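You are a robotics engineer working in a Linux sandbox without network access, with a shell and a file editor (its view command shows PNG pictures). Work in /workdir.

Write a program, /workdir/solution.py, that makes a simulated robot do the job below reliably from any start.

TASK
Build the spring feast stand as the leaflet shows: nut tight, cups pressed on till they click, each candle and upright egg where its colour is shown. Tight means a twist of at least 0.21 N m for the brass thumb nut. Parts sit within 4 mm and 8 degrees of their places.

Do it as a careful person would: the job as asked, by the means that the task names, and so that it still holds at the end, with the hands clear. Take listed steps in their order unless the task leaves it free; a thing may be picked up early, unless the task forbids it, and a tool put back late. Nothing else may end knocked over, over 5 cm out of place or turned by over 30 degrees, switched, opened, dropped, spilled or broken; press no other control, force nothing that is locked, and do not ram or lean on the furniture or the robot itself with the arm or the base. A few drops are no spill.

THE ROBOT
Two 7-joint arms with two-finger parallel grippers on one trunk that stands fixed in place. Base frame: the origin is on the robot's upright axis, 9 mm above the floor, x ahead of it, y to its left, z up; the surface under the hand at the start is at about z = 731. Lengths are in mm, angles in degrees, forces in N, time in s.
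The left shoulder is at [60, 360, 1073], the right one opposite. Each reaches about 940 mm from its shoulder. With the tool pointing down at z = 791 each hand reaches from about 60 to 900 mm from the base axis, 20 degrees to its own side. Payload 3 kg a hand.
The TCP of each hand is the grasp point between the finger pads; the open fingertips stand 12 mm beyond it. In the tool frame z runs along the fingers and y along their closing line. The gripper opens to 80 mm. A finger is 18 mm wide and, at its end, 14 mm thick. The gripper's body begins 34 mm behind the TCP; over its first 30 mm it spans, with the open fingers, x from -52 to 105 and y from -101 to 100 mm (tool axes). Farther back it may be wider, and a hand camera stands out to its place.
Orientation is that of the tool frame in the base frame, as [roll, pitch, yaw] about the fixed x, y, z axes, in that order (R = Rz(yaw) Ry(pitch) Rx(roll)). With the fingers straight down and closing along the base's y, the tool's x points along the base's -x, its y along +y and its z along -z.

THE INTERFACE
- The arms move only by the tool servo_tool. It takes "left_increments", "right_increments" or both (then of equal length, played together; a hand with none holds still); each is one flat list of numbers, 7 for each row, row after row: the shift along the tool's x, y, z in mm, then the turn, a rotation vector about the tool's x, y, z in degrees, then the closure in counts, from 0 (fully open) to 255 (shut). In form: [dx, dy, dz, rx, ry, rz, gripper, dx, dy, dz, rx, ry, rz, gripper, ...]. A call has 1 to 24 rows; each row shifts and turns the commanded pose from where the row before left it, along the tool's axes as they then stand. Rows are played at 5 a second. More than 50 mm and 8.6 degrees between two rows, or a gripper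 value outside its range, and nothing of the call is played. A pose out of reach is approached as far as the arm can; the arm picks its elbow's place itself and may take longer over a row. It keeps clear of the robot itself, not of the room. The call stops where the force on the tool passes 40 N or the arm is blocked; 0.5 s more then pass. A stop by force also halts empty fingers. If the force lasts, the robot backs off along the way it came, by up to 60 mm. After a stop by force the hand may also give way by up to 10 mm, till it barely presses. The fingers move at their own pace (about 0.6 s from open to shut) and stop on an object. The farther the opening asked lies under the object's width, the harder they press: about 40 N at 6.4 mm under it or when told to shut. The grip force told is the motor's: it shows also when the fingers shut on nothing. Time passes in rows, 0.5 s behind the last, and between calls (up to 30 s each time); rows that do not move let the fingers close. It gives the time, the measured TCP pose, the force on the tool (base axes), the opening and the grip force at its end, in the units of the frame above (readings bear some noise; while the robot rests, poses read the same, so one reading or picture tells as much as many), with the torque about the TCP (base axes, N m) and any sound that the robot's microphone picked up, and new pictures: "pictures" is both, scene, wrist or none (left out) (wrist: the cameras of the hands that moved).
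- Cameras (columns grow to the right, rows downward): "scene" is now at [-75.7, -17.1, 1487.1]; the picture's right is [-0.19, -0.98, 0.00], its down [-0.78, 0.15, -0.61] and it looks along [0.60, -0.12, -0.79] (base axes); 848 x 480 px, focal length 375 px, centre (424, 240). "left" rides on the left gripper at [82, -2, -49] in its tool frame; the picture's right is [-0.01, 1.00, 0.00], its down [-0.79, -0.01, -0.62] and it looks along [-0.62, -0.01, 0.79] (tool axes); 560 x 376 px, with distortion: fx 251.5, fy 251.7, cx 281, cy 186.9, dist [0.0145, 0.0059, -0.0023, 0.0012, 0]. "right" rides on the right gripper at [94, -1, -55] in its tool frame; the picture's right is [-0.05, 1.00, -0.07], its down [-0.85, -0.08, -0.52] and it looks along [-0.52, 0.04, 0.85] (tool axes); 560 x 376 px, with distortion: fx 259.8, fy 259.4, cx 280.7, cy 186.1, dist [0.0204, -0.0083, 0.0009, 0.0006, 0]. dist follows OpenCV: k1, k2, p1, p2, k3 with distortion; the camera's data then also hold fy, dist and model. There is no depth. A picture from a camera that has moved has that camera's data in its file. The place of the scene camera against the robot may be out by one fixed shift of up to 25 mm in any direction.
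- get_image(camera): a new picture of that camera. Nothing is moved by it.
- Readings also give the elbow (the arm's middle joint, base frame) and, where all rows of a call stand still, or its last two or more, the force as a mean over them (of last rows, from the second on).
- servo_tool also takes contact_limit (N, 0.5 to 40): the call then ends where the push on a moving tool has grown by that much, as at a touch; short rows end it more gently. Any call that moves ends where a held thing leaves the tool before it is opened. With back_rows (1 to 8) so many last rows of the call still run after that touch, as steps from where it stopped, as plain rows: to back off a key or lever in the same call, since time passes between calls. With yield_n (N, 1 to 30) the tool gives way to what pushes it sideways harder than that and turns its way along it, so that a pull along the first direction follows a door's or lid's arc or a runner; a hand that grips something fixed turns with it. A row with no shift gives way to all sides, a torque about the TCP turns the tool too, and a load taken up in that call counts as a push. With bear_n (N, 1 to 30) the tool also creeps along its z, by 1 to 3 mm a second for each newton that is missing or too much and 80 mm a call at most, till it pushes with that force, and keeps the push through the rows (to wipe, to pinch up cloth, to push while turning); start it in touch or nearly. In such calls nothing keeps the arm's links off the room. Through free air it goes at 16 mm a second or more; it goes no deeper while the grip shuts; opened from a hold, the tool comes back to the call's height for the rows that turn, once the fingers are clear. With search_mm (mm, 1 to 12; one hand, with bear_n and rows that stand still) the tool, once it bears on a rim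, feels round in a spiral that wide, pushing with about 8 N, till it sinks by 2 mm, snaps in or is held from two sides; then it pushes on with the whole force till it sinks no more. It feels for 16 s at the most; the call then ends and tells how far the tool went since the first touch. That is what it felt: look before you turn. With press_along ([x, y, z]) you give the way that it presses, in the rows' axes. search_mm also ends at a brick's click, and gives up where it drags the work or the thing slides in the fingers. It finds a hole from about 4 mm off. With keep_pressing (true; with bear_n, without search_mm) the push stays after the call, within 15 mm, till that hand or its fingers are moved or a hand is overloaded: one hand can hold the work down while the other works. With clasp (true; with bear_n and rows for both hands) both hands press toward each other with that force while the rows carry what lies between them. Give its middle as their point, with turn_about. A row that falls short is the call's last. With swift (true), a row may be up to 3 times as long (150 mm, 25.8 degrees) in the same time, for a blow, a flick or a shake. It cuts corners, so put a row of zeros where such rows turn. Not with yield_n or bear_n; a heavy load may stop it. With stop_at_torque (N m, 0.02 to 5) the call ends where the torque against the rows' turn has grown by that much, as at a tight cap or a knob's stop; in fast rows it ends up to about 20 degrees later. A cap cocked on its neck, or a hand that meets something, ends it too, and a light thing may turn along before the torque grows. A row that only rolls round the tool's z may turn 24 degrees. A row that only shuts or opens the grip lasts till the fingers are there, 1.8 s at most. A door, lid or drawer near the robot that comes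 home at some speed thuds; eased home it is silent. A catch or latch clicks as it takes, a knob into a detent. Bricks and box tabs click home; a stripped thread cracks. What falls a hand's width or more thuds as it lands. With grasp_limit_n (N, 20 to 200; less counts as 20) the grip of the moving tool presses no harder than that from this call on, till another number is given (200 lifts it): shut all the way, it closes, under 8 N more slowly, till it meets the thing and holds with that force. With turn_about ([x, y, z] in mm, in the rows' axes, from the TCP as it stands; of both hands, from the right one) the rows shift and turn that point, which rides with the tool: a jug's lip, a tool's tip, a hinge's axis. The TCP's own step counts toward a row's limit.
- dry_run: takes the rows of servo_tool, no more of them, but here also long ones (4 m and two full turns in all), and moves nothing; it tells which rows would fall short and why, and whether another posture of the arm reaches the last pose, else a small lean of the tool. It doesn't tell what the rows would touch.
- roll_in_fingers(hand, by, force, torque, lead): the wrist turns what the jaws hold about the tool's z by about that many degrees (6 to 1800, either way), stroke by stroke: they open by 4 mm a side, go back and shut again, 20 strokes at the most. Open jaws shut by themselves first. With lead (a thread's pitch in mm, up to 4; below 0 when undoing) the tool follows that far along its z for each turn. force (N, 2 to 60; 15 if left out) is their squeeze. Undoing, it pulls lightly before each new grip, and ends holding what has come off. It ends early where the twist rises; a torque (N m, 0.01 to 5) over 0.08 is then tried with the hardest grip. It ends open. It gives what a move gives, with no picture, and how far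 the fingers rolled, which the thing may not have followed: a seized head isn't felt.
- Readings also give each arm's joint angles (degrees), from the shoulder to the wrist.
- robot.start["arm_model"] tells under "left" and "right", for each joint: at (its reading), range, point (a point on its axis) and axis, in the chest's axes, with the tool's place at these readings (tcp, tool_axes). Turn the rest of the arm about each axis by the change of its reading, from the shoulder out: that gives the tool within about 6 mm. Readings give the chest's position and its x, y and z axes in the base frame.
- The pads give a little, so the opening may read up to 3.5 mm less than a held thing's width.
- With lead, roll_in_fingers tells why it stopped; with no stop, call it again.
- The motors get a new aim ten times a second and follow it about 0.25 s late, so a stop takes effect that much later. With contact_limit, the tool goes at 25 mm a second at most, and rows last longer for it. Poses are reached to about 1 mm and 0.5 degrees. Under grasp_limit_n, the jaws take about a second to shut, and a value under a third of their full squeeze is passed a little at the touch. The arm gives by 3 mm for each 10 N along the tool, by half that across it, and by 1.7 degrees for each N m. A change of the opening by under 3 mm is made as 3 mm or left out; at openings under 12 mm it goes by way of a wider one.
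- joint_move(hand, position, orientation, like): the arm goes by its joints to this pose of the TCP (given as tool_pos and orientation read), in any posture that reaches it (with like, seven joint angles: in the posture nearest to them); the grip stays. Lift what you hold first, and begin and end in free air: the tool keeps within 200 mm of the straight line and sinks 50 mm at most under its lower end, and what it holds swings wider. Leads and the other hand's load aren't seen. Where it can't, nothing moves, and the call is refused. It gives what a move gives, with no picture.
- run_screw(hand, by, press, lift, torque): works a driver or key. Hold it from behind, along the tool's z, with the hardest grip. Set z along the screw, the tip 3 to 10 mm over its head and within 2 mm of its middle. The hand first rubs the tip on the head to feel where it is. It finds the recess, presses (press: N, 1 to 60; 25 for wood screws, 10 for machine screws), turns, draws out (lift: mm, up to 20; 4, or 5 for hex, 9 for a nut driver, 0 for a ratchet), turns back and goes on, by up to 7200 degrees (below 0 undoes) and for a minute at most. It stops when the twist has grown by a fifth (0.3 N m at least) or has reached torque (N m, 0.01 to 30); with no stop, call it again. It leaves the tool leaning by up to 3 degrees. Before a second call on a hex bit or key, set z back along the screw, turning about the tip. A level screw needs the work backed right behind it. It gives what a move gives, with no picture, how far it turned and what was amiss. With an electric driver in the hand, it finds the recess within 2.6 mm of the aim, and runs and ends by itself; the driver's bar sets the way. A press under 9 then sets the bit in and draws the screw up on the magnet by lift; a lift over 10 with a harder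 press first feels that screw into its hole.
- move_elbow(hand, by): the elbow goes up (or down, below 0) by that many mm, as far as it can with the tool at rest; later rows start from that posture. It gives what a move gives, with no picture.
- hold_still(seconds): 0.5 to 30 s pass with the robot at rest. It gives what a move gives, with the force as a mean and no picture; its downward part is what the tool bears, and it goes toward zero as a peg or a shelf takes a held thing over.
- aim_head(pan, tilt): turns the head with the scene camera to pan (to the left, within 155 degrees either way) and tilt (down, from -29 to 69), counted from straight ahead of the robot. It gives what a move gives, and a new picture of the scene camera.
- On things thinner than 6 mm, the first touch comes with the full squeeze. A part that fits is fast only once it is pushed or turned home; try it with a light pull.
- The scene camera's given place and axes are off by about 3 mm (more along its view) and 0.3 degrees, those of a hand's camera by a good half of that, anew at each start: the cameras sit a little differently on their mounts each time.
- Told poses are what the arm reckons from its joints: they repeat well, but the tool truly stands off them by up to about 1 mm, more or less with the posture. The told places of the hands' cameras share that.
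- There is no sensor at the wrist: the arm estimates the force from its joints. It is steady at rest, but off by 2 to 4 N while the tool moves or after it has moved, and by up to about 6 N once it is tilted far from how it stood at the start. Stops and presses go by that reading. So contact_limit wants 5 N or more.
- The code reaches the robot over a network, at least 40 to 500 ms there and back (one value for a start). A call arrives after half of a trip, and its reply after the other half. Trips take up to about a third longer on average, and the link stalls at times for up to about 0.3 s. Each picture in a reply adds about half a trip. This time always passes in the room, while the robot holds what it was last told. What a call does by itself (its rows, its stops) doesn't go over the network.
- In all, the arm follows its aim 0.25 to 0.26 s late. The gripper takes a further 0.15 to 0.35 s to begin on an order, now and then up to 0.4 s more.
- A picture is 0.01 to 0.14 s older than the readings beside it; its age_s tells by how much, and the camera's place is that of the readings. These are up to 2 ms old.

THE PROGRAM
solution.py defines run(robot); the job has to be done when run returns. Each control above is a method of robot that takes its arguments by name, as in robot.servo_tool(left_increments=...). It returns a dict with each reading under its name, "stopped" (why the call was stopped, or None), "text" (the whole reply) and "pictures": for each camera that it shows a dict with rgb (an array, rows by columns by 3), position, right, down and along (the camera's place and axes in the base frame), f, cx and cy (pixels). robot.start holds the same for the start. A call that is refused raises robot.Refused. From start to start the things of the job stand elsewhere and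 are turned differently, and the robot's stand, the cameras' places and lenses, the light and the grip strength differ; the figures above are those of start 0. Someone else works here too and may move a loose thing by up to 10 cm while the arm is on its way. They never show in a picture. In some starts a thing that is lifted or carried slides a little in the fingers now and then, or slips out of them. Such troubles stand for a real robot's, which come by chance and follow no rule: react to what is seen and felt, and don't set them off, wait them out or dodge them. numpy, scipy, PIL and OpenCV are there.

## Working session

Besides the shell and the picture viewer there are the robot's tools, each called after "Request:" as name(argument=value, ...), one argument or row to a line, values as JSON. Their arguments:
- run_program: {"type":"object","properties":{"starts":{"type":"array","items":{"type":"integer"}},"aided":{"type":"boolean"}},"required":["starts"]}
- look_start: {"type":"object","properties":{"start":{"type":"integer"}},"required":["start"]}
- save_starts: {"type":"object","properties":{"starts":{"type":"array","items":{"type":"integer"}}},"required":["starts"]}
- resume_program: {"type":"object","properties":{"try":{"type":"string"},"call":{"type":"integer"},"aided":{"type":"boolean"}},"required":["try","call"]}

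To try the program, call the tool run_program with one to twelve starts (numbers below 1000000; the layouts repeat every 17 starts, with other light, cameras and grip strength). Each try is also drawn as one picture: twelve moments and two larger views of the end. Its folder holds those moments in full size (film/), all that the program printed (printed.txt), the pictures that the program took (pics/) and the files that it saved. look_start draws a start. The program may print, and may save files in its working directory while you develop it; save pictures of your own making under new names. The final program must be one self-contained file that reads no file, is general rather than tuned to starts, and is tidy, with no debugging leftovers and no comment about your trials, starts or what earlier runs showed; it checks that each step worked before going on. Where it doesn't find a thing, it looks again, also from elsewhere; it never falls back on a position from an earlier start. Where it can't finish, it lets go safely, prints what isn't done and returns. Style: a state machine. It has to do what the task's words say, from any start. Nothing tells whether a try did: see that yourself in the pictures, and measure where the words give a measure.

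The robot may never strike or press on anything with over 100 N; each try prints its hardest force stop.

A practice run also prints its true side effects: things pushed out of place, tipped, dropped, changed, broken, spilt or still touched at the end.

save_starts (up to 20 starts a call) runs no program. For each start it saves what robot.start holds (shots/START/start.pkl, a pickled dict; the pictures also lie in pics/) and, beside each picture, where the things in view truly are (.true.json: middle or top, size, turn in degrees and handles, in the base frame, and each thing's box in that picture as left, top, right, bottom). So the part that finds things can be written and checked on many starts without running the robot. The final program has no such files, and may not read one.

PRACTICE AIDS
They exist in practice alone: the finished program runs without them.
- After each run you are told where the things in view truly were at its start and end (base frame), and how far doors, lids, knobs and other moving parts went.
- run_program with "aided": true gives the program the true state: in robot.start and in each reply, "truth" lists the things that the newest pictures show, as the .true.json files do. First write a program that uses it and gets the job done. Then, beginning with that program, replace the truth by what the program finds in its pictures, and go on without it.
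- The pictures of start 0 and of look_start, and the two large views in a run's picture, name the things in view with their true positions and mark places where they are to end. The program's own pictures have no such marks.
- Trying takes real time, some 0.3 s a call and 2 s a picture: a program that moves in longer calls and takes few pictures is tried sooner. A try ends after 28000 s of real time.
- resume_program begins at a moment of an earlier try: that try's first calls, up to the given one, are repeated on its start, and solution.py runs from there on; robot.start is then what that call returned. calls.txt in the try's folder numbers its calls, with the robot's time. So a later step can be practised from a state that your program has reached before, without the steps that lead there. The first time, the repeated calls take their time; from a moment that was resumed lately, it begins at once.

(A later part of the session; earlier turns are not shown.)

```bash
cd /workdir && sed -n 1,420p src/g_job.py
```

```text
# ---------------------------------------------------------------- the job

# For each kind of part: the squeeze (N), how far above its seat it can first touch, and how far short it may stop.
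SQUEEZE = {"egg": 35, "hub": 40, "arm": 200, "dish": 200, "nut": 200, "cup": 200, "pot": 20, "candle": 30}
LEAD_IN = {"egg": 14, "hub": 48, "arm": 19, "dish": 28, "nut": 14, "cup": 8, "pot": 15, "candle": 21}
SHORT = {"egg": 7, "hub": 3, "arm": 3.5, "dish": 3, "nut": 9.5, "cup": 6, "pot": 4, "candle": 5}
TOUCH, GUARD = 6.5, 9.0  # N, at which a move ends when seating a part, and when reaching for one
NUT_TWIST, NUT_PRESS = 0.23, 12.0  # N m that the nut has to stand, and N that keep the light stand from turning along
NUT_PITCH, NUT_STROKES, NUT_BATCHES = 1.25, 3, 9  # its height is felt after each batch of so many half turns
CUP_PRESSES = [(10, 0), (20, 0), (27, 0), (30, 0), (30, -3), (35, 0), (35, 3), (35, -5)]  # N, and degrees of rocking
MOST_BEARING, GIVE = 30, 0.7  # a harder press is made by going deeper, by this many mm for each N
PECKS = sorted(itertools.product((0, 1.8, -1.8), np.linspace(-2.4, 2.4, 9)), key=lambda xy: math.hypot(0.7 * xy[0], xy[1]))[:19]
SURVEY_HEIGHT = 1090.0
SURVEY = [(430, 370, 12), (430, 110, 15), (400, 110, 40), (450, 370, 38)]  # x, y to the hand's side, camera pitch
HOVER, OVERTRAVEL = 20.0, 16.0  # how far before a first touch a part slows down, and how far under its place it may go
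MOST_OFF, MOST_LEANS = 3.5, (5.8, 7.5, 9.0)  # how far off a part may look: at first, after some tries, and once it has passed
FREE_STANDING = ("egg", "pot", "candle")
MOST_TROUBLES, MOST_ROUNDS = 12, 24  # for one seat


@dataclass(eq=False)
class Seat:
    """Where a part belongs, as a pose on the stand or on the part that fills the parent seat."""
    kind: str
    colour: str
    offset: Pose
    parent: "Seat" = None
    thing: Thing = None
    passed: bool = False  # its part has been seen in place
    done: bool = False  # and nothing has cast doubt on that since
    rounds: int = 0  # how often it has been worked on
    resets: int = 0  # how often its part sat askew

    def __str__(self):
        return f"{self.colour} {self.kind}" if self.colour else self.kind

    def pose(self, stand):
        return (self.parent.thing.pose if self.parent else stand.pose) @ self.offset

    def ideal(self, stand):
        return (self.parent.ideal(stand) if self.parent else stand.pose) @ self.offset


def leaflet_steps(scale, egg_colours, candle_colours):
    """The seats, in the leaflet's order."""
    def seat(kind, at, R=np.eye(3), colour=None, parent=None):
        return Seat(kind, colour, Pose(scale * at, R), parent)

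    top = (FLANGE_TOP + HUB_HEIGHT) * Z
    eggs = [seat("egg", at + EGG_SEAT * Z, colour=colour) for at, colour in zip(RING_PLACES, egg_colours)]
    arms = [seat("arm", top + SOCKET_CIRCLE * R[:, 0], R) for R in QUARTERS]
    cups = [seat("cup", vec(ARM_REACH, 0, DISC_TOP), parent=arm) for arm in arms]
    candles = [seat("candle", CUP_FLOOR * Z, colour=colour, parent=cup) for cup, colour in zip(cups, candle_colours)]
    return [*eggs, seat("hub", FLANGE_TOP * Z), *arms, seat("dish", top), seat("nut", top + DISH_FLOOR * Z),
            *cups, seat("pot", top + DISH_FLOOR * Z), *candles]


class State(Enum):
    SURVEY = auto()
    READ_LEAFLET = auto()
    CHOOSE = auto()
    SEARCH = auto()
    LOCATE = auto()
    PLAN = auto()
    PUSH = auto()
    PICK = auto()
    HAND_OVER = auto()
    SET_ASIDE = auto()
    ALIGN = auto()
    INSERT = auto()
    TIGHTEN = auto()
    PRESS = auto()
    RELEASE = auto()
    VERIFY = auto()
    INSPECT = auto()
    RECOVER = auto()
    FINISH = auto()
    END = auto()


class Builder:
    """The state machine. Each state is the method of its name, and returns the next state."""

    def __init__(self, robot):
        readings = dict(robot.start)
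        self.robot, self.hands = robot, [Hand(name, robot, readings) for name in ("left", "right")]
        self.hands[0].other, self.hands[1].other = reversed(self.hands)
        self.hand, self.scene, self.seats = self.hands[0], None, []
        self.seat = self.thing = self.option = self.errand = None  # the errand is the state that follows the pick
        self.troubles = self.misses = 0
        self.bumps = []
        self.rest_force, self.gripped, self.slant, self.inspected = ORIGIN, None, 0.0, False

    def run(self, state=State.SURVEY):
        while state is not State.END:
            try:
                state = getattr(self, state.name.lower())()
            except (Trouble, self.robot.Refused) as trouble:
                print(f"{state.name.lower()} ({self.seat or 'start'}): {trouble}")
                self.troubles += 1
                state = State.RECOVER if self.troubles <= MOST_TROUBLES else State.FINISH
                if self.troubles > MOST_TROUBLES + 3:
                    state = State.END
        missing = [str(seat) for seat in self.seats if not seat.done] if self.seats else ["everything"]
        print("Not done: " + ", ".join(missing) if missing else "The feast stand is built.")

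    # ---- moving and looking

    def planner(self, *ignore, hand=None):
        variety = self.troubles + (self.seat.rounds // 4 if self.seat else 0)
        return Planner(self.scene, hand or self.hand, ignore, variety, self.bumps)

    def travel(self, rows):
        """Plays the rows. Where the arm falls short of one, it is given the rest in smaller steps."""
        hand = self.hand
        if not rows:
            raise Trouble("no free way for the hand")
        for pace in (1, 0.25, 0.1):
            near = int(np.argmin([unlike(row, hand.pose) for row in rows])) if pace < 1 else 0
            reply = hand.play(through([hand.aim, *rows[near:near + 2]], ROW_SHIFT * pace, ROW_TURN * pace) + rows[near + 2:])
            if reply["stopped"]:
                raise Trouble(reply["stopped"])
            if norm(hand.pose.p - rows[-1].p) < 8 and norm(turn_vector(hand.pose.R.T @ rows[-1].R)) < 3:
                return
        raise Trouble("the hand fell short of its goal")

    def park(self, hand):
        """Takes the hand up and out of the way, and sets its elbow right."""
        self.hand = hand
        y = np.clip(self.scene.stand.pose.p[1] + (530 if self.troubles else 430) * hand.side, -600, 600)
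        home = Pose([480, y, self.scene.z + 330], DOWN)
        if unlike(hand.pose, home) > 15:
            rows = self.planner().route(home)
            if rows:
                self.travel(rows)
            elif self.creep(Pose([*hand.aim.p[:2], home.p[2] + 40], hand.aim.R), 2 * GUARD) > 80:
                raise Trouble("the hand can't get clear")
        if hand.crooked or unlike(hand.pose, home) > 15:
            with suppress(self.robot.Refused):
                hand.straighten(home.p)

    def use(self, hand):
        self.park(hand.other)
        if hand.crooked:
            self.park(hand)
        self.hand = hand

    def hand_for(self, point):
        """The hand on the point's side of the table."""
        return self.hands[int(point[1] < 0.7 * self.scene.stand.pose.p[1])]

    def observe(self, points, own=(), count=2, **options):
        """Views of the points from several sides."""
        views = []
        for _ in range(count):
            self.travel(self.planner().viewpoint(points, self.scene.things(*own), views, **options))
            views.append(self.hand.look())
        return views

    def overlook(self):
        """Views of the stand and its surroundings from high up."""
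        return self.observe(self.scene.stand.pose(circle(120, 10, 8)), self.scene.things(), count=3, distance=380)

    def creep(self, goal, limit):
        """Goes slowly to the goal, or till a touch. Gives the distance that is left."""
        self.hand.play(between(self.hand.aim, goal, 2.5, 2.0), contact_limit=limit)
        return norm(self.hand.pose.p - goal.p)

    def ease_off(self):
        """Lifts the tool till it no longer presses."""
        for _ in range(3):
            push = self.hand.force[2] - self.rest_force[2]
            if push > 4:
                self.hand.move(self.hand.aim.shifted(0.45 * (push - 1) * Z), pace=0.1)

    def track_stand(self, views):
        """Follows the stand in the views; if it isn't there, looks for it from higher up."""
        scene = self.scene
        if not scene.track_stand(views):
            views = self.overlook()
            if not scene.track_stand(views):
                fit = find_stand(views)
                if fit.support > 0.3:
                    scene.move_stand(Pose([*fit.pose.p[:2], scene.stand.pose.p[2]], fit.pose.R))
                raise Trouble("the stand is not where it was")

    def close_in(self, tool):
        if self.creep(tool, GUARD) > 3:
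            self.bumps.append(tool)
            raise Trouble("the hand met something on its way to the part")

    def take(self, thing, tool, width):
        """Reaches for the part from just before it, and shuts the fingers on it."""
        hand = self.hand
        self.rest_force = hand.force
        self.close_in(tool)
        self.ease_off()
        hold = tool.inverse @ thing.pose
        hand.grip(0, grasp_limit_n=SQUEEZE[thing.kind])
        if abs(hand.width - width) > 4.5 or hand.width < 1:
            self.bumps.append(tool)
            raise Trouble("the fingers missed the part")
        beside = hand.pose.local(tool.p) * (1, 0, 1)  # along the closing line, the pads centre the part
        hand.load, hand.hold, hand.held_width = thing, hold.shifted(beside), hand.width
        self.gripped, self.misses = hand.look(at_load=True), 0

    def let_go(self, hand, back=40):
        """Opens the fingers and draws them back off the part."""
        hand.load = None
        hand.grip(hand.held_width + NARROW_SPARE)
        hand.move(hand.aim @ Pose(-back * Z), pace=0.15)

    # ---- states

    def survey(self):
        height = max(SURVEY_HEIGHT, *(hand.pose.p[2] for hand in self.hands))
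        for hand in self.hands:
            hand.move(Pose([*hand.pose.p[:2], height], DOWN), pace=0.7)
        for hand in sorted(self.hands, key=lambda hand: -hand.side * hand.pose.p[1]):
            hand.move(Pose([450, 370 * hand.side, height], DOWN), pace=0.7)
        views = []
        for hand in self.hands:
            pictures = []
            for x, y, pitch in SURVEY:
                lean = angle(hand.mount.R[:, 2], Z) - pitch + 4 * self.troubles
                hand.move(Pose([x, y * hand.side, height], turn(Y, lean) @ DOWN))
                pictures.append(hand.picture())
            hand.calibrate(pictures)
            views += [hand.view(picture) for picture in pictures]
        scene = Scene(views)
        if scene.stand.quality < 0.4 or scene.leaflet.quality < 0.75:
            raise Trouble("the stand or the leaflet was not found")
        scene.detect(views)
        scene.fittings = find_fittings(views, scene.table, scene.things())
        self.scene = scene
        return State.READ_LEAFLET

    def read_leaflet(self):
        """Reads the colours from close by, and measures the stand there."""
        scene, stand, leaflet = self.scene, self.scene.stand, self.scene.leaflet
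        self.use(self.hand_for(leaflet.pose.p - 50 * Y))
        view, = self.observe(leaflet.pose(circle(PLAN_RADIUS - 6, 0, 8)), [leaflet], count=1, distance=190)
        eggs = read_colours(view, leaflet, RING_PLACES)
        candles = read_colours(view, leaflet, [(SOCKET_CIRCLE + ARM_REACH) * R[:, 0] for R in QUARTERS])
        if not (eggs and candles):
            raise Trouble("the leaflet's colours are unclear")
        views = self.observe(stand.pose(circle(100, 10, 8)), [stand], count=3, distance=270)
        fit = fit_shape(stand.shape, stand.pose, views, scene.things(stand), (5, 5, 5, 0.001, 0.001, 3), stretch=0.02)
        if fit.support < 0.5 - 0.03 * self.troubles:
            self.track_stand(views)
            raise Trouble("the stand is not where it was")
        scene.rescale(fit.pose, fit.scale)
        self.seats, self.troubles = leaflet_steps(scene.scale, eggs, candles), 0
        return State.CHOOSE

    def places(self):
        """The poses in which the next part may go on the stand."""
        seats = [seat for seat in self.seats if str(seat) == str(self.seat) and (seat is self.seat or not seat.thing)]
        return [place for seat in seats for place in self.places_at(seat, seat.pose(self.scene.stand))]

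    def places_at(self, seat, pose):
        """An egg that has toppled may go into its ring at a lesser slant, to be righted from there."""
        slants = [side * by for by in range(16, round(self.slant) - 19, 16) for side in (1, -1)]
        return [Place(same.turned(turn(same.R[:, 1], slant), same(EGG_PIVOT * Z)).shifted(abs(slant) / 25 * Z), seat,
                      slant and 60 + abs(slant)) for same in same_poses(seat.kind, pose) for slant in (0, *slants)]

    def choose(self):
        """Takes up the leaflet's next step, with the part that is the easiest to get at."""
        if self.scene.jolted and self.seat and self.seat.done:
            self.scene.jolted = False
            for seat in self.seats:
                seat.done &= seat.kind not in FREE_STANDING or seat is self.seat
        self.seat, self.slant = next((seat for seat in self.seats if not seat.done), None), 0.0
        if not self.seat:
            return State.INSPECT
        self.seat.rounds += not self.seat.passed
        if self.seat.rounds + self.seat.resets > MOST_ROUNDS:
            return State.FINISH
        if self.seat.thing:
            return State.VERIFY
        wanted = sum(str(seat) == str(self.seat) and not seat.thing for seat in self.seats)
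        candidates = self.scene.named(self.seat)[:wanted]
        if not candidates:
            return State.SEARCH
        costs = {}
        for thing in candidates if len(candidates) > 1 else ():
            hand = self.hand_for(thing.centre)
            option = self.planner(thing, hand.other, hand=hand).transfer(thing, self.places())
            costs[thing] = option.cost if option else math.inf
            if costs[thing] < 35:
                break
        self.thing = min(costs, key=costs.get, default=candidates[0])
        return State.LOCATE

    def search(self):
        """Looks over the table from nearer by till the wanted part shows up, first where it may have been mistaken."""
        scene = self.scene
        spots = scene.table(vec(*itertools.product((-90, 110, 310), (-480, -240, 0, 240, 480), [20])))
        here = flat(self.hand.pose.p) + (scene.z + 20) * Z
        colours = {alike for colour in shape_of(self.seat.kind, self.seat.colour).colours for alike in ALIKE.get(colour, ["brass"])}
        open_seats = [str(seat) for seat in self.seats if not seat.thing]
        mistaken = [thing.centre for thing in scene.loose
                    if thing in scene.named(thing)[open_seats.count(str(thing)):] and colours & set(thing.shape.colours)]
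        for spot in mistaken + sorted([here, *spots], key=lambda spot: norm(spot - here)):
            if not scene.leaflet.shape.contains(scene.leaflet.pose.local(spot)):
                self.use(self.hand_for(spot))
                scene.review(self.observe(circle(100, 0, 8, spot), scene.things(scene.leaflet), distance=280), self.seat)
                if scene.named(self.seat):
                    return State.CHOOSE
        self.troubles += 3
        raise Trouble("the part is nowhere to be seen")

    def locate(self):
        """Measures the part and its neighbours from close by."""
        scene, last_seen = self.scene, self.thing.centre
        self.use(self.hand_for(last_seen))
        views = self.observe(self.thing.pose(self.thing.shape.core[:12]), [self.thing])
        if norm(flat(last_seen - scene.stand.pose.p)) < TRAY_RADIUS:
            self.track_stand(views)
        scene.review(views, self.thing)
        near = [thing for thing in scene.named(self.thing) if norm(thing.centre - last_seen) < 30]
        if not near:
            raise Trouble("the part is not where it was")
        self.thing = near[0]
        if self.thing.quality < 0.48 - 0.02 * self.troubles:
            scene.loose.remove(self.thing)
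            raise Trouble("the part can't be made out")
        if self.on_rod(self.thing):
            self.thing.pose = Pose(self.thing.centre - self.thing.shape.centre)
        return State.PLAN

    def on_rod(self, thing):
        return thing.kind == "nut" and norm(flat(thing.centre - self.scene.stand.pose.p)) < 6

    def plan(self):
        """Finds a way to get the part to its seat: with one hand, through both, or else by making room first."""
        self.slant = self.thing.pose.tilt * (self.thing.kind == "egg")
        scene, thing, places = self.scene, self.thing, self.places()
        self.use(self.hand)
        hands = [hand for hand in (self.hand, self.hand.other)
                 if hand is self.hand or hand.side * (thing.centre - scene.stand.pose.p)[1] > -200]

        def seat_it(hand):
            return self.planner(thing, hand.other, hand=hand).transfer(thing, places, makeshift=self.slant > 45)

        def pass_it(hand):
            return thing.pose.tilt > 30 and thing.kind != "egg" and self.planner(thing, hand.other, hand=hand).relay(
                thing, self.planner(thing, hand, hand=hand.other).seating_grasps(thing, places))

        def move_it(hand, part=thing, *gone):
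            planner = self.planner(part, hand.other, *gone, hand=hand)
            return planner.transfer(part, planner.free_places(part, {0, part.rest}), makeshift=True)

        def push_it(hand):
            return thing in scene.loose and self.planner(thing, hand.other, hand=hand).push(thing)

        neighbours = sorted((t for t in scene.loose if 0 < norm(t.centre - thing.centre) < 140),
                            key=lambda t: norm(t.centre - thing.centre) - t.centre[2])
        ways = [(seat_it, thing, State.ALIGN), (pass_it, thing, State.HAND_OVER), (move_it, thing, State.SET_ASIDE)]
        ways += [(lambda hand, part=part: move_it(hand, thing, part) and move_it(hand, part), part, State.SET_ASIDE)
                 for part in neighbours[:3]]
        for (way, part, errand), hand in itertools.product([*ways, (push_it, thing, None)], hands):
            self.option = way(hand)
            if self.option:
                self.thing, self.errand = part, errand
                self.use(hand)
                return State.PICK if errand else State.PUSH
        raise Trouble("there is no room to take the part")

    def reach(self):
        """Brings the hand just before the part, and makes sure that it is still there."""
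        hand, thing = self.hand, self.thing
        hand.grip(self.option.width + self.option.spare)
        self.travel(self.option.rows)
        view, others = hand.look(), self.scene.things(thing)
        if view.sees(thing.pose(thing.shape.core), others).mean() > 0.3:
            now = refit(thing, [view], others, slack=(3, 3, 0.1, 1, 1, 3))
            shift = flat(now.centre - thing.centre) * (now.quality > 0.2)
            if norm(shift) > 4 or now.quality <= 0.2 and thing in self.scene.loose:
                raise Trouble("the part is not where it was")
            shift *= ramp(now.quality, 0.3, 0.5) * (0.4 + 0.6 * ramp(norm(shift), 1.5, 3))  # a small one is mostly noise
            thing.pose, self.option.tool = thing.pose.shifted(shift), self.option.tool.shifted(shift)

    def push(self):
        self.reach()
        hand, tool, stroke = self.hand, self.option.tool, self.option.stroke
        self.close_in(tool)
        left = self.creep(tool.shifted(stroke), TOUCH)
        self.thing.pose = self.thing.pose.shifted(stroke - left * unit(stroke))
        behind = hand.aim.shifted(-4 * unit(stroke))
        hand.move(behind, behind @ Pose(-50 * Z), pace=0.15)
        return State.CHOOSE

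    def pick(self):
        self.reach()
        self.take(self.thing, self.option.tool, self.option.width)
        if self.thing is self.seat.thing:
            self.unseat()
        self.scene.loose.remove(self.thing)
        if self.on_rod(self.thing):
            high = self.thing.pose.p[2] > self.seat.pose(self.scene.stand).p[2] + 5
            if not high or self.creep(self.hand.aim.shifted(8 * Z), TOUCH) > 1:  # it has taken the thread already
                return State.TIGHTEN
        self.hand.move(self.hand.aim.shifted(50 * Z), pace=0.15)
        return self.errand

    def unseat(self):
        self.scene.built.remove(self.seat.thing)
        self.scene.loose.append(self.seat.thing)
        self.seat.thing, self.seat.passed, self.scene.jolted = None, False, True

    def hand_over(self):
        """Passes a part that lay on its side to the other hand, which takes it from its top."""
        giver, taker, thing = self.hand, self.hand.other, self.hand.load
        self.use(giver)
        giving, taking = self.planner(taker), self.planner(giver, hand=taker)
        grasp = giving.second_grasp(Grasp(0.0, giver.hold.inverse, giver.held_width), taking.seating_grasps(thing, self.places()))
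        self.travel(grasp and giving.meeting(taking, grasp))
        self.measure_hold()
        self.hand, views = taker, []
```

```bash
cd /workdir && sed -n 420,740p src/g_job.py
```

```text
        self.hand, views = taker, []
        taker.grip(grasp.width + NARROW_SPARE)
        before = thing.pose @ grasp.tool @ Pose(-(grasp.hover + 30) * Z)
        self.travel(self.planner().route(before, [thing.pose @ grasp.tool]))
        for aside in (45, -45, 0):
            rows = self.planner().line(before @ Pose(aside * Y))
            if rows:
                self.travel(rows)
                views.append(taker.look())
        seen = refit(thing, views, [(fingers_shape(round(giver.width)), giver.pose)], slack=(2, 2, 2, 4, 4, 4))
        if seen.quality < 0.25:
            raise Trouble("the part is not in the hand as expected")
        thing.pose, giver.hold, tool = seen.pose, giver.pose.inverse @ seen.pose, seen.pose @ grasp.tool
        self.travel(self.planner().line(tool @ Pose(-(grasp.hover + 10) * Z)))
        self.take(thing, tool, grasp.width)
        self.errand = State.ALIGN
        self.let_go(giver, 100)
        self.gripped = taker.look(at_load=True)
        return State.ALIGN

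    def plan_put(self, places, hover):
        grasp = Grasp(0.0, self.hand.hold.inverse, self.hand.held_width, hover)
        self.option = self.planner().best_option(places, grasp, (NARROW_SPARE,))
        if not self.option:
            raise Trouble("there is no room to put the part down")

    def set_aside(self):
        hand, thing = self.hand, self.hand.load
        self.use(hand)
        self.measure_hold()
        self.plan_put(self.planner().free_places(thing, range(len(RESTS[thing.kind]))), 30)
        self.travel(self.option.rows)
        self.rest_force = hand.force
        self.creep(self.option.tool.shifted(-10 * Z), TOUCH)
        self.ease_off()
        self.let_go(hand)
        self.scene.loose.append(thing)
        return State.CHOOSE

    def align(self):
        """Brings the part over its seat, and measures both."""
        scene, hand = self.scene, self.hand
        self.use(hand)
        hover = LEAD_IN[self.seat.kind] + HOVER
        self.plan_put(self.places(), hover)
        seat = self.seat = self.option.place.seat
        relative = seat.pose(scene.stand).inverse @ self.option.place.pose
        mouth = seat.pose(scene.stand)(circle(8, LEAD_IN[seat.kind] if seat.kind != "arm" else 2, 6))
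        views = self.observe(mouth, [scene.stand, seat.parent and seat.parent.thing], R=self.option.tool.R)
        slid = self.measure_hold()
        self.track_stand(views)
        if self.misses:
            scene.review(views)
        target = self.refine_seat(seat, views)
        tool = target @ relative @ hand.hold.inverse
        self.option = replace(self.option, tool=tool, rows=self.planner().route(tool.shifted(hover * target.R[:, 2]), [tool]))
        if slid or not self.option.rows:
            self.plan_put(self.places_at(seat, target), hover)
        return State.INSERT

    def measure_hold(self):
        """Follows the part if it has slid or swung between the pads since they shut. Tells whether it has.

        Both pictures are fitted alike, so that only the change counts, not the errors of a single view.
        """
        if self.hand.load.kind == "egg":  # too round to be judged in one view, and its ring centres it
            return False
        hand, view, down = self.hand, self.hand.look(at_load=True), -self.hand.pose.R[2]
        pads = Pose(PAD_MIDDLE * Z, turn(Y, math.degrees(math.atan2(down[0], down[2]))))

        def fit(view, hold, freedom, reaches=(12, 6, 3, 2)):
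            tool = view.pose @ hand.mount.inverse
            seen = refit(replace(hand.load, pose=tool @ hold), [view], (), slack=freedom * vec(0.1, 0.1, 1, 0.1, 3, 0.1),
                         frame=tool @ pads, reaches=reaches)
            return replace(seen, pose=tool.inverse @ seen.pose)

        before = fit(self.gripped, hand.hold, 1)
        unmoved = fit(view, before.pose, 0.003, (2,))
        if unmoved.quality > 0.8 * before.quality or before.quality < 0.2:
            return False
        starts = [pads @ Pose(sunk * Z, turn(Y, swung)) @ pads.inverse @ before.pose for sunk in (0, 5, 10) for swung in (0, 9, -9)]
        now = max((fit(view, start, 1) for start in starts), key=lambda seen: seen.quality)
        moved = norm(now.pose(now.shape.core) - before.pose(now.shape.core), axis=1).max()
        if moved < 2 or now.quality < max(unmoved.quality / 0.75, 0.6 * before.quality):
            return False
        hand.hold, self.gripped = now.pose @ before.pose.inverse @ hand.hold, view
        return True

    def refine_seat(self, seat, views):
        """The seat's pose, from the very part that forms it."""
        scene, stand = self.scene, self.scene.stand
        pose = seat.pose(stand)
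        if seat.kind in ("egg", "pot"):
            return pose
        if seat.kind == "cup":
            former, slack = seat.parent.thing, (0.2, 0.1, 0.1, 0.2, 1, 3)
        elif seat.kind == "candle":
            former, slack = seat.parent.thing, (4, 4, 1, 0.5, 0.5, 0.01)
        elif seat.kind == "arm":
            former, slack = next(t for t in scene.built if t.kind == "hub"), (1, 1, 0.05, 0.01, 0.01, 3)
        else:
            former, slack = scene.thing("post", None, stand.pose), (1, 1, 0.05, 0.001, 0.001, 0.1)
        others = scene.things(former, stand if former.kind == "post" else None)
        fresh = refit(former, views, others, slack=slack, frame=former.pose, reaches=(12, 6, 3, 2) if seat.parent else (4, 3, 2))
        if fresh.quality > 0.2:
            pose = fresh.pose @ former.pose.inverse @ pose
            former.pose = fresh.pose
        if seat.kind == "candle":  # let go nearer to upright than its cup, it settles on its foot and not against the wall
            pose = pose.turned(turn(swing(pose.R[:, 2], Z), 0.6), pose(10 * Z))
        return pose

    def insert(self):
        """Lowers the part till it touches; where that is too early, tries a little to the sides."""
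        hand, kind, tool = self.hand, self.seat.kind, self.option.tool
        axis = self.seat.pose(self.scene.stand).R[:, 2]
        self.travel(self.option.rows)
        height, hand.heard = LEAD_IN[kind] + 5, ""
        for dx, dy in PECKS:
            aim = tool.shifted(turn(Z, spin_of(tool.R)) @ vec(dx, dy, 0))
            hand.move(aim.shifted(height * axis), pace=0.1, contact_limit=GUARD)
            self.rest_force = hand.force
            if self.creep(aim.shifted(-OVERTRAVEL * axis), TOUCH) < 1:
                raise Trouble("the part met no seat")
            short = (hand.pose.p - tool.p) @ axis
            if short < SHORT[kind]:
                return {"nut": State.TIGHTEN, "cup": State.PRESS}.get(kind, State.RELEASE)
            height = short + 5
            hand.move(hand.aim.shifted(5 * axis), pace=0.1)
        raise Trouble("the part does not go into its seat")

    def tighten(self):
        """Screws the nut down till it gets no lower and the hardest grip slides round it; then tries its twist."""
        hand, nut, height = self.hand, self.hand.load, self.scene.scale * NUT_HEIGHT
        seated = self.seat.pose(self.scene.stand)(height * Z)
        top, stalls = vec(*seated[:2], nut.pose.p[2] + height), 0
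        self.scene.loose.append(nut)
        hand.load = None
        for batch in range(NUT_BATCHES):
            for stroke in range(NUT_STROKES):
                if batch or stroke:
                    self.regrip_nut(top - stroke * NUT_PITCH / 2 * Z * (top[2] > seated[2] + 1))
                hand.twist(max(hand.roll_left(1), 20), bear_n=NUT_PRESS if batch or stroke else TOUCH)
                self.ease_off()
                if hand.width < hand.held_width - 3:
                    raise Trouble("the nut has left the fingers")
                hand.grip(hand.held_width + NARROW_SPARE)
            before, top[2] = top[2], self.feel_nut(top)
            nut.pose = Pose(top - height * Z)
            stalled, down = before - top[2] < NUT_STROKES * NUT_PITCH / 4, top[2] < seated[2] + 2.5
            if stalled and batch and not down:
                break
            if stalled and down:
                stalls += 1
                self.regrip_nut(top)
                if hand.meets_twist(NUT_TWIST, NUT_PITCH) or stalls > 1:  # unpressed, the stand may give before that twist
                    self.scene.loose.remove(nut)
                    return State.RELEASE
        raise Trouble("the nut does not go down")

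    def regrip_nut(self, top):
        """Rolls the open fingers back, and shuts them on the nut that has its top here."""
        hand = self.hand
        hand.move(Pose([*top[:2], max(hand.aim.p[2], top[2] + 2)], hand.aim.R))
        hand.twist(-hand.roll_left(-1), 14)
        hand.move(Pose(top + 2 * Z, turn(Z, spin_of(hand.pose.R)) @ DOWN), pace=0.15)
        hand.grip(0, grasp_limit_n=SQUEEZE["nut"])
        if abs(hand.width - hand.held_width) > 3:
            raise Trouble("the fingers missed the nut")

    def feel_nut(self, top):
        """The height of the nut's top, felt with the fingertips on both sides of the rod."""
        hand = self.hand
        hand.move(Pose(top + (FINGERTIP + 3) * Z, turn(Z, spin_of(hand.pose.R)) @ DOWN), pace=0.15)
        hand.grip(NUT_RADIUS)
        hand.play(between(hand.aim, hand.aim.shifted(-9 * Z), 0.6, 2.0), contact_limit=TOUCH)
        hand.rest(8, bear_n=TOUCH)
        height = hand.pose.p[2] - FINGERTIP
        self.ease_off()
        hand.move(hand.aim.shifted(3 * Z))
        hand.grip(hand.held_width + NARROW_SPARE)
        return height

    def press(self):
        """Presses the cup along its peg till it snaps. The arm gives under the press, and the hand leans with it."""
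        hand, arm = self.hand, self.seat.parent.ideal(self.scene.stand)
        touch, pivot = hand.pose, arm(vec(-6, 0, -9))
        lever = norm(flat(hand.load.pose.p - pivot))

        def bear(force, sag):
            leant = touch.turned(turn(arm.R[:, 1], sag), pivot)
            leant = leant.shifted((hand.aim.p[2] - leant.p[2]) * Z)
            rows = between(hand.aim, leant, 1.5, 1.5)
            hand.play(rows + [leant] * max(7 - len(rows), 3), bear_n=min(force, MOST_BEARING), keep_pressing=True)
            if force > MOST_BEARING:
                hand.play([hand.aim @ Pose(GIVE * (force - MOST_BEARING) * Z)] * 4)

        sags = {}
        for force, rock in CUP_PRESSES:
            sag = max(math.degrees((touch.p[2] - hand.pose.p[2] - 1.5) / lever), 0)
            bear(force, sags.setdefault(force, sag) if force < MOST_BEARING else sag + rock)
            if "snap" in hand.heard:
                break
        if sags.get(20, 0) > 2:
            bear(10, sags[20])
        bear(4, 0)
        if "snap" not in hand.heard:
            raise Trouble("the cup did not snap on")
        askew = heading(arm.local(hand.load.pose.p))  # the arm has play in the hub
        hand.move(hand.aim.turned(turn(Z, -askew), arm.p), pace=0.1)
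        return State.RELEASE

    def release(self):
        self.ease_off()
        self.let_go(self.hand)
        self.seat.thing = self.thing
        self.scene.built.append(self.thing)
        return State.VERIFY

    def sight(self, seat, views):
        """The seat's part as the views show it, and whether that is in its place."""
        thing, place, joint = seat.thing, seat.pose(self.scene.stand), ORIGIN
        slack = (0.3, 0.3, 0.02, 3, 3, 3) if len(views) == 1 else (2, 2, 2, 10, 10, 10)
        starts = [thing.pose, min(same_poses(seat.kind, place), key=lambda pose: norm(pose.R - thing.pose.R))]
        if seat.kind == "egg":  # it can rest in its ring at any slant
            joint = EGG_PIVOT * Z
            starts += [place.turned(turn(turn(Z, yaw)[:, 0], slant), place(joint))
                       for slant in (25, 55, 85) for yaw in range(0, 360, 45)]
        seen = max((refit(replace(thing, pose=pose), views, self.scene.things(thing), slack=slack, frame=Pose(pose(joint)))
                    for pose in starts), key=lambda fit: fit.quality)
        off = norm(seen.pose(joint) - place(joint))
        lean = max(angle(seen.pose.R[:, 2], place.R[:, 2]), seen.pose.tilt)
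        most_lean = MOST_LEANS[2 if seat.passed else seat.resets > 3 or seat.kind not in FREE_STANDING]
        return seen, seat.kind == "cup" or off < MOST_OFF and lean < most_lean

    def verify(self):
        """Looks whether the part sits in its place. If it doesn't, it is taken up again."""
        scene, seat = self.scene, self.seat
        self.thing = thing = seat.thing
        sideways = {"count": 3, "distance": 180, "slant": 55} if seat.kind == "egg" else {}  # only so its band shows its lean
        seen, in_place = thing, False
        if seat.passed:
            self.use(self.hand_for(thing.centre))
        elif not sideways:
            views = [self.hand.look()]
            scene.track_stand(views)
            seen, in_place = self.sight(seat, views)
        if not (in_place and seen.quality > 0.45):
            views = self.observe(thing.pose(thing.shape.core[:12]), [thing], **sideways)
            self.track_stand(views)
            seen, in_place = self.sight(seat, views)
        clear = seen.quality > GOOD_ENOUGH
        if in_place or clear:
            thing.pose = seen.pose
        felt_home = seat.kind not in FREE_STANDING and seen.quality > 0.15
        if seat.kind in ("nut", "cup") or (in_place if clear else felt_home):
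            seat.done, seat.passed, self.troubles, self.bumps = True, True, 0, []
            return State.CHOOSE
        if not clear:
            self.unseat()
            raise Trouble("the part has left its seat")
        print(f"The {thing} sits askew, and is set anew.")
        seat.passed, seat.resets = False, seat.resets + 1
        return State.PLAN if seat.rounds + seat.resets <= MOST_ROUNDS else State.FINISH

    def inspect(self):
        """Looks the whole stand over, in case a later step has upset an earlier one. The eggs need a closer look."""
        scene = self.scene
        if self.inspected:
            return State.FINISH
        views = self.observe(scene.stand.pose(circle(90, 100, 8)), scene.things(scene.leaflet), count=4, distance=300)
        self.track_stand(views)
        self.inspected = True
        for seat in self.seats:
            if seat.kind in FREE_STANDING:
                seen, in_place = (None, False) if seat.kind == "egg" else self.sight(seat, views)
                seat.done = in_place and seen.quality > GOOD_ENOUGH
        return State.CHOOSE

    def recover(self):
        """Backs the hand off, and goes on from what is still held."""
        hand = self.hand
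        if not self.scene:
            return State.SURVEY
        planner = self.planner()
        cramped = planner.gaps(hand.pose, planner.boxes, 25).min() < 25
        if not hand.load:
            hand.grip(max(hand.opening, hand.width + NARROW_SPARE * (hand.opening == 0 and hand.width > 1)))
        if cramped or hand.pose.p[2] < self.scene.z + CARRY_HEIGHT:
            self.creep(hand.aim.shifted(35 * Z) if hand.load else hand.aim @ Pose(-45 * Z), 2 * GUARD)
        if self.troubles % 3 == 0 or min(hand.roll_left(1), hand.roll_left(-1)) < -12:
            self.park(hand)
        self.hand = hand.other if hand.other.load else hand
        if self.troubles % 4 == 0:  # what is known of the stand and its surroundings may be wrong
            views = self.overlook()
            self.track_stand(views)
            self.scene.review(views)
        if self.hand.load:
            self.misses += 1
            return self.errand if self.misses < 2 else State.SET_ASIDE
        return State.CHOOSE if self.seats else State.READ_LEAFLET

    def finish(self):
        for hand in (hand for hand in self.hands if hand.load):
            try:
                self.hand = hand
                self.set_aside()
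            except Trouble:
                self.hand = hand
                self.creep(Pose([*hand.aim.p[:2], self.scene.z], hand.aim.R), TOUCH)
                self.let_go(hand)
        for hand in (self.hand, self.hand.other) if self.scene else ():
            self.park(hand)
        return State.END


def run(robot):
    Builder(robot).run()
```

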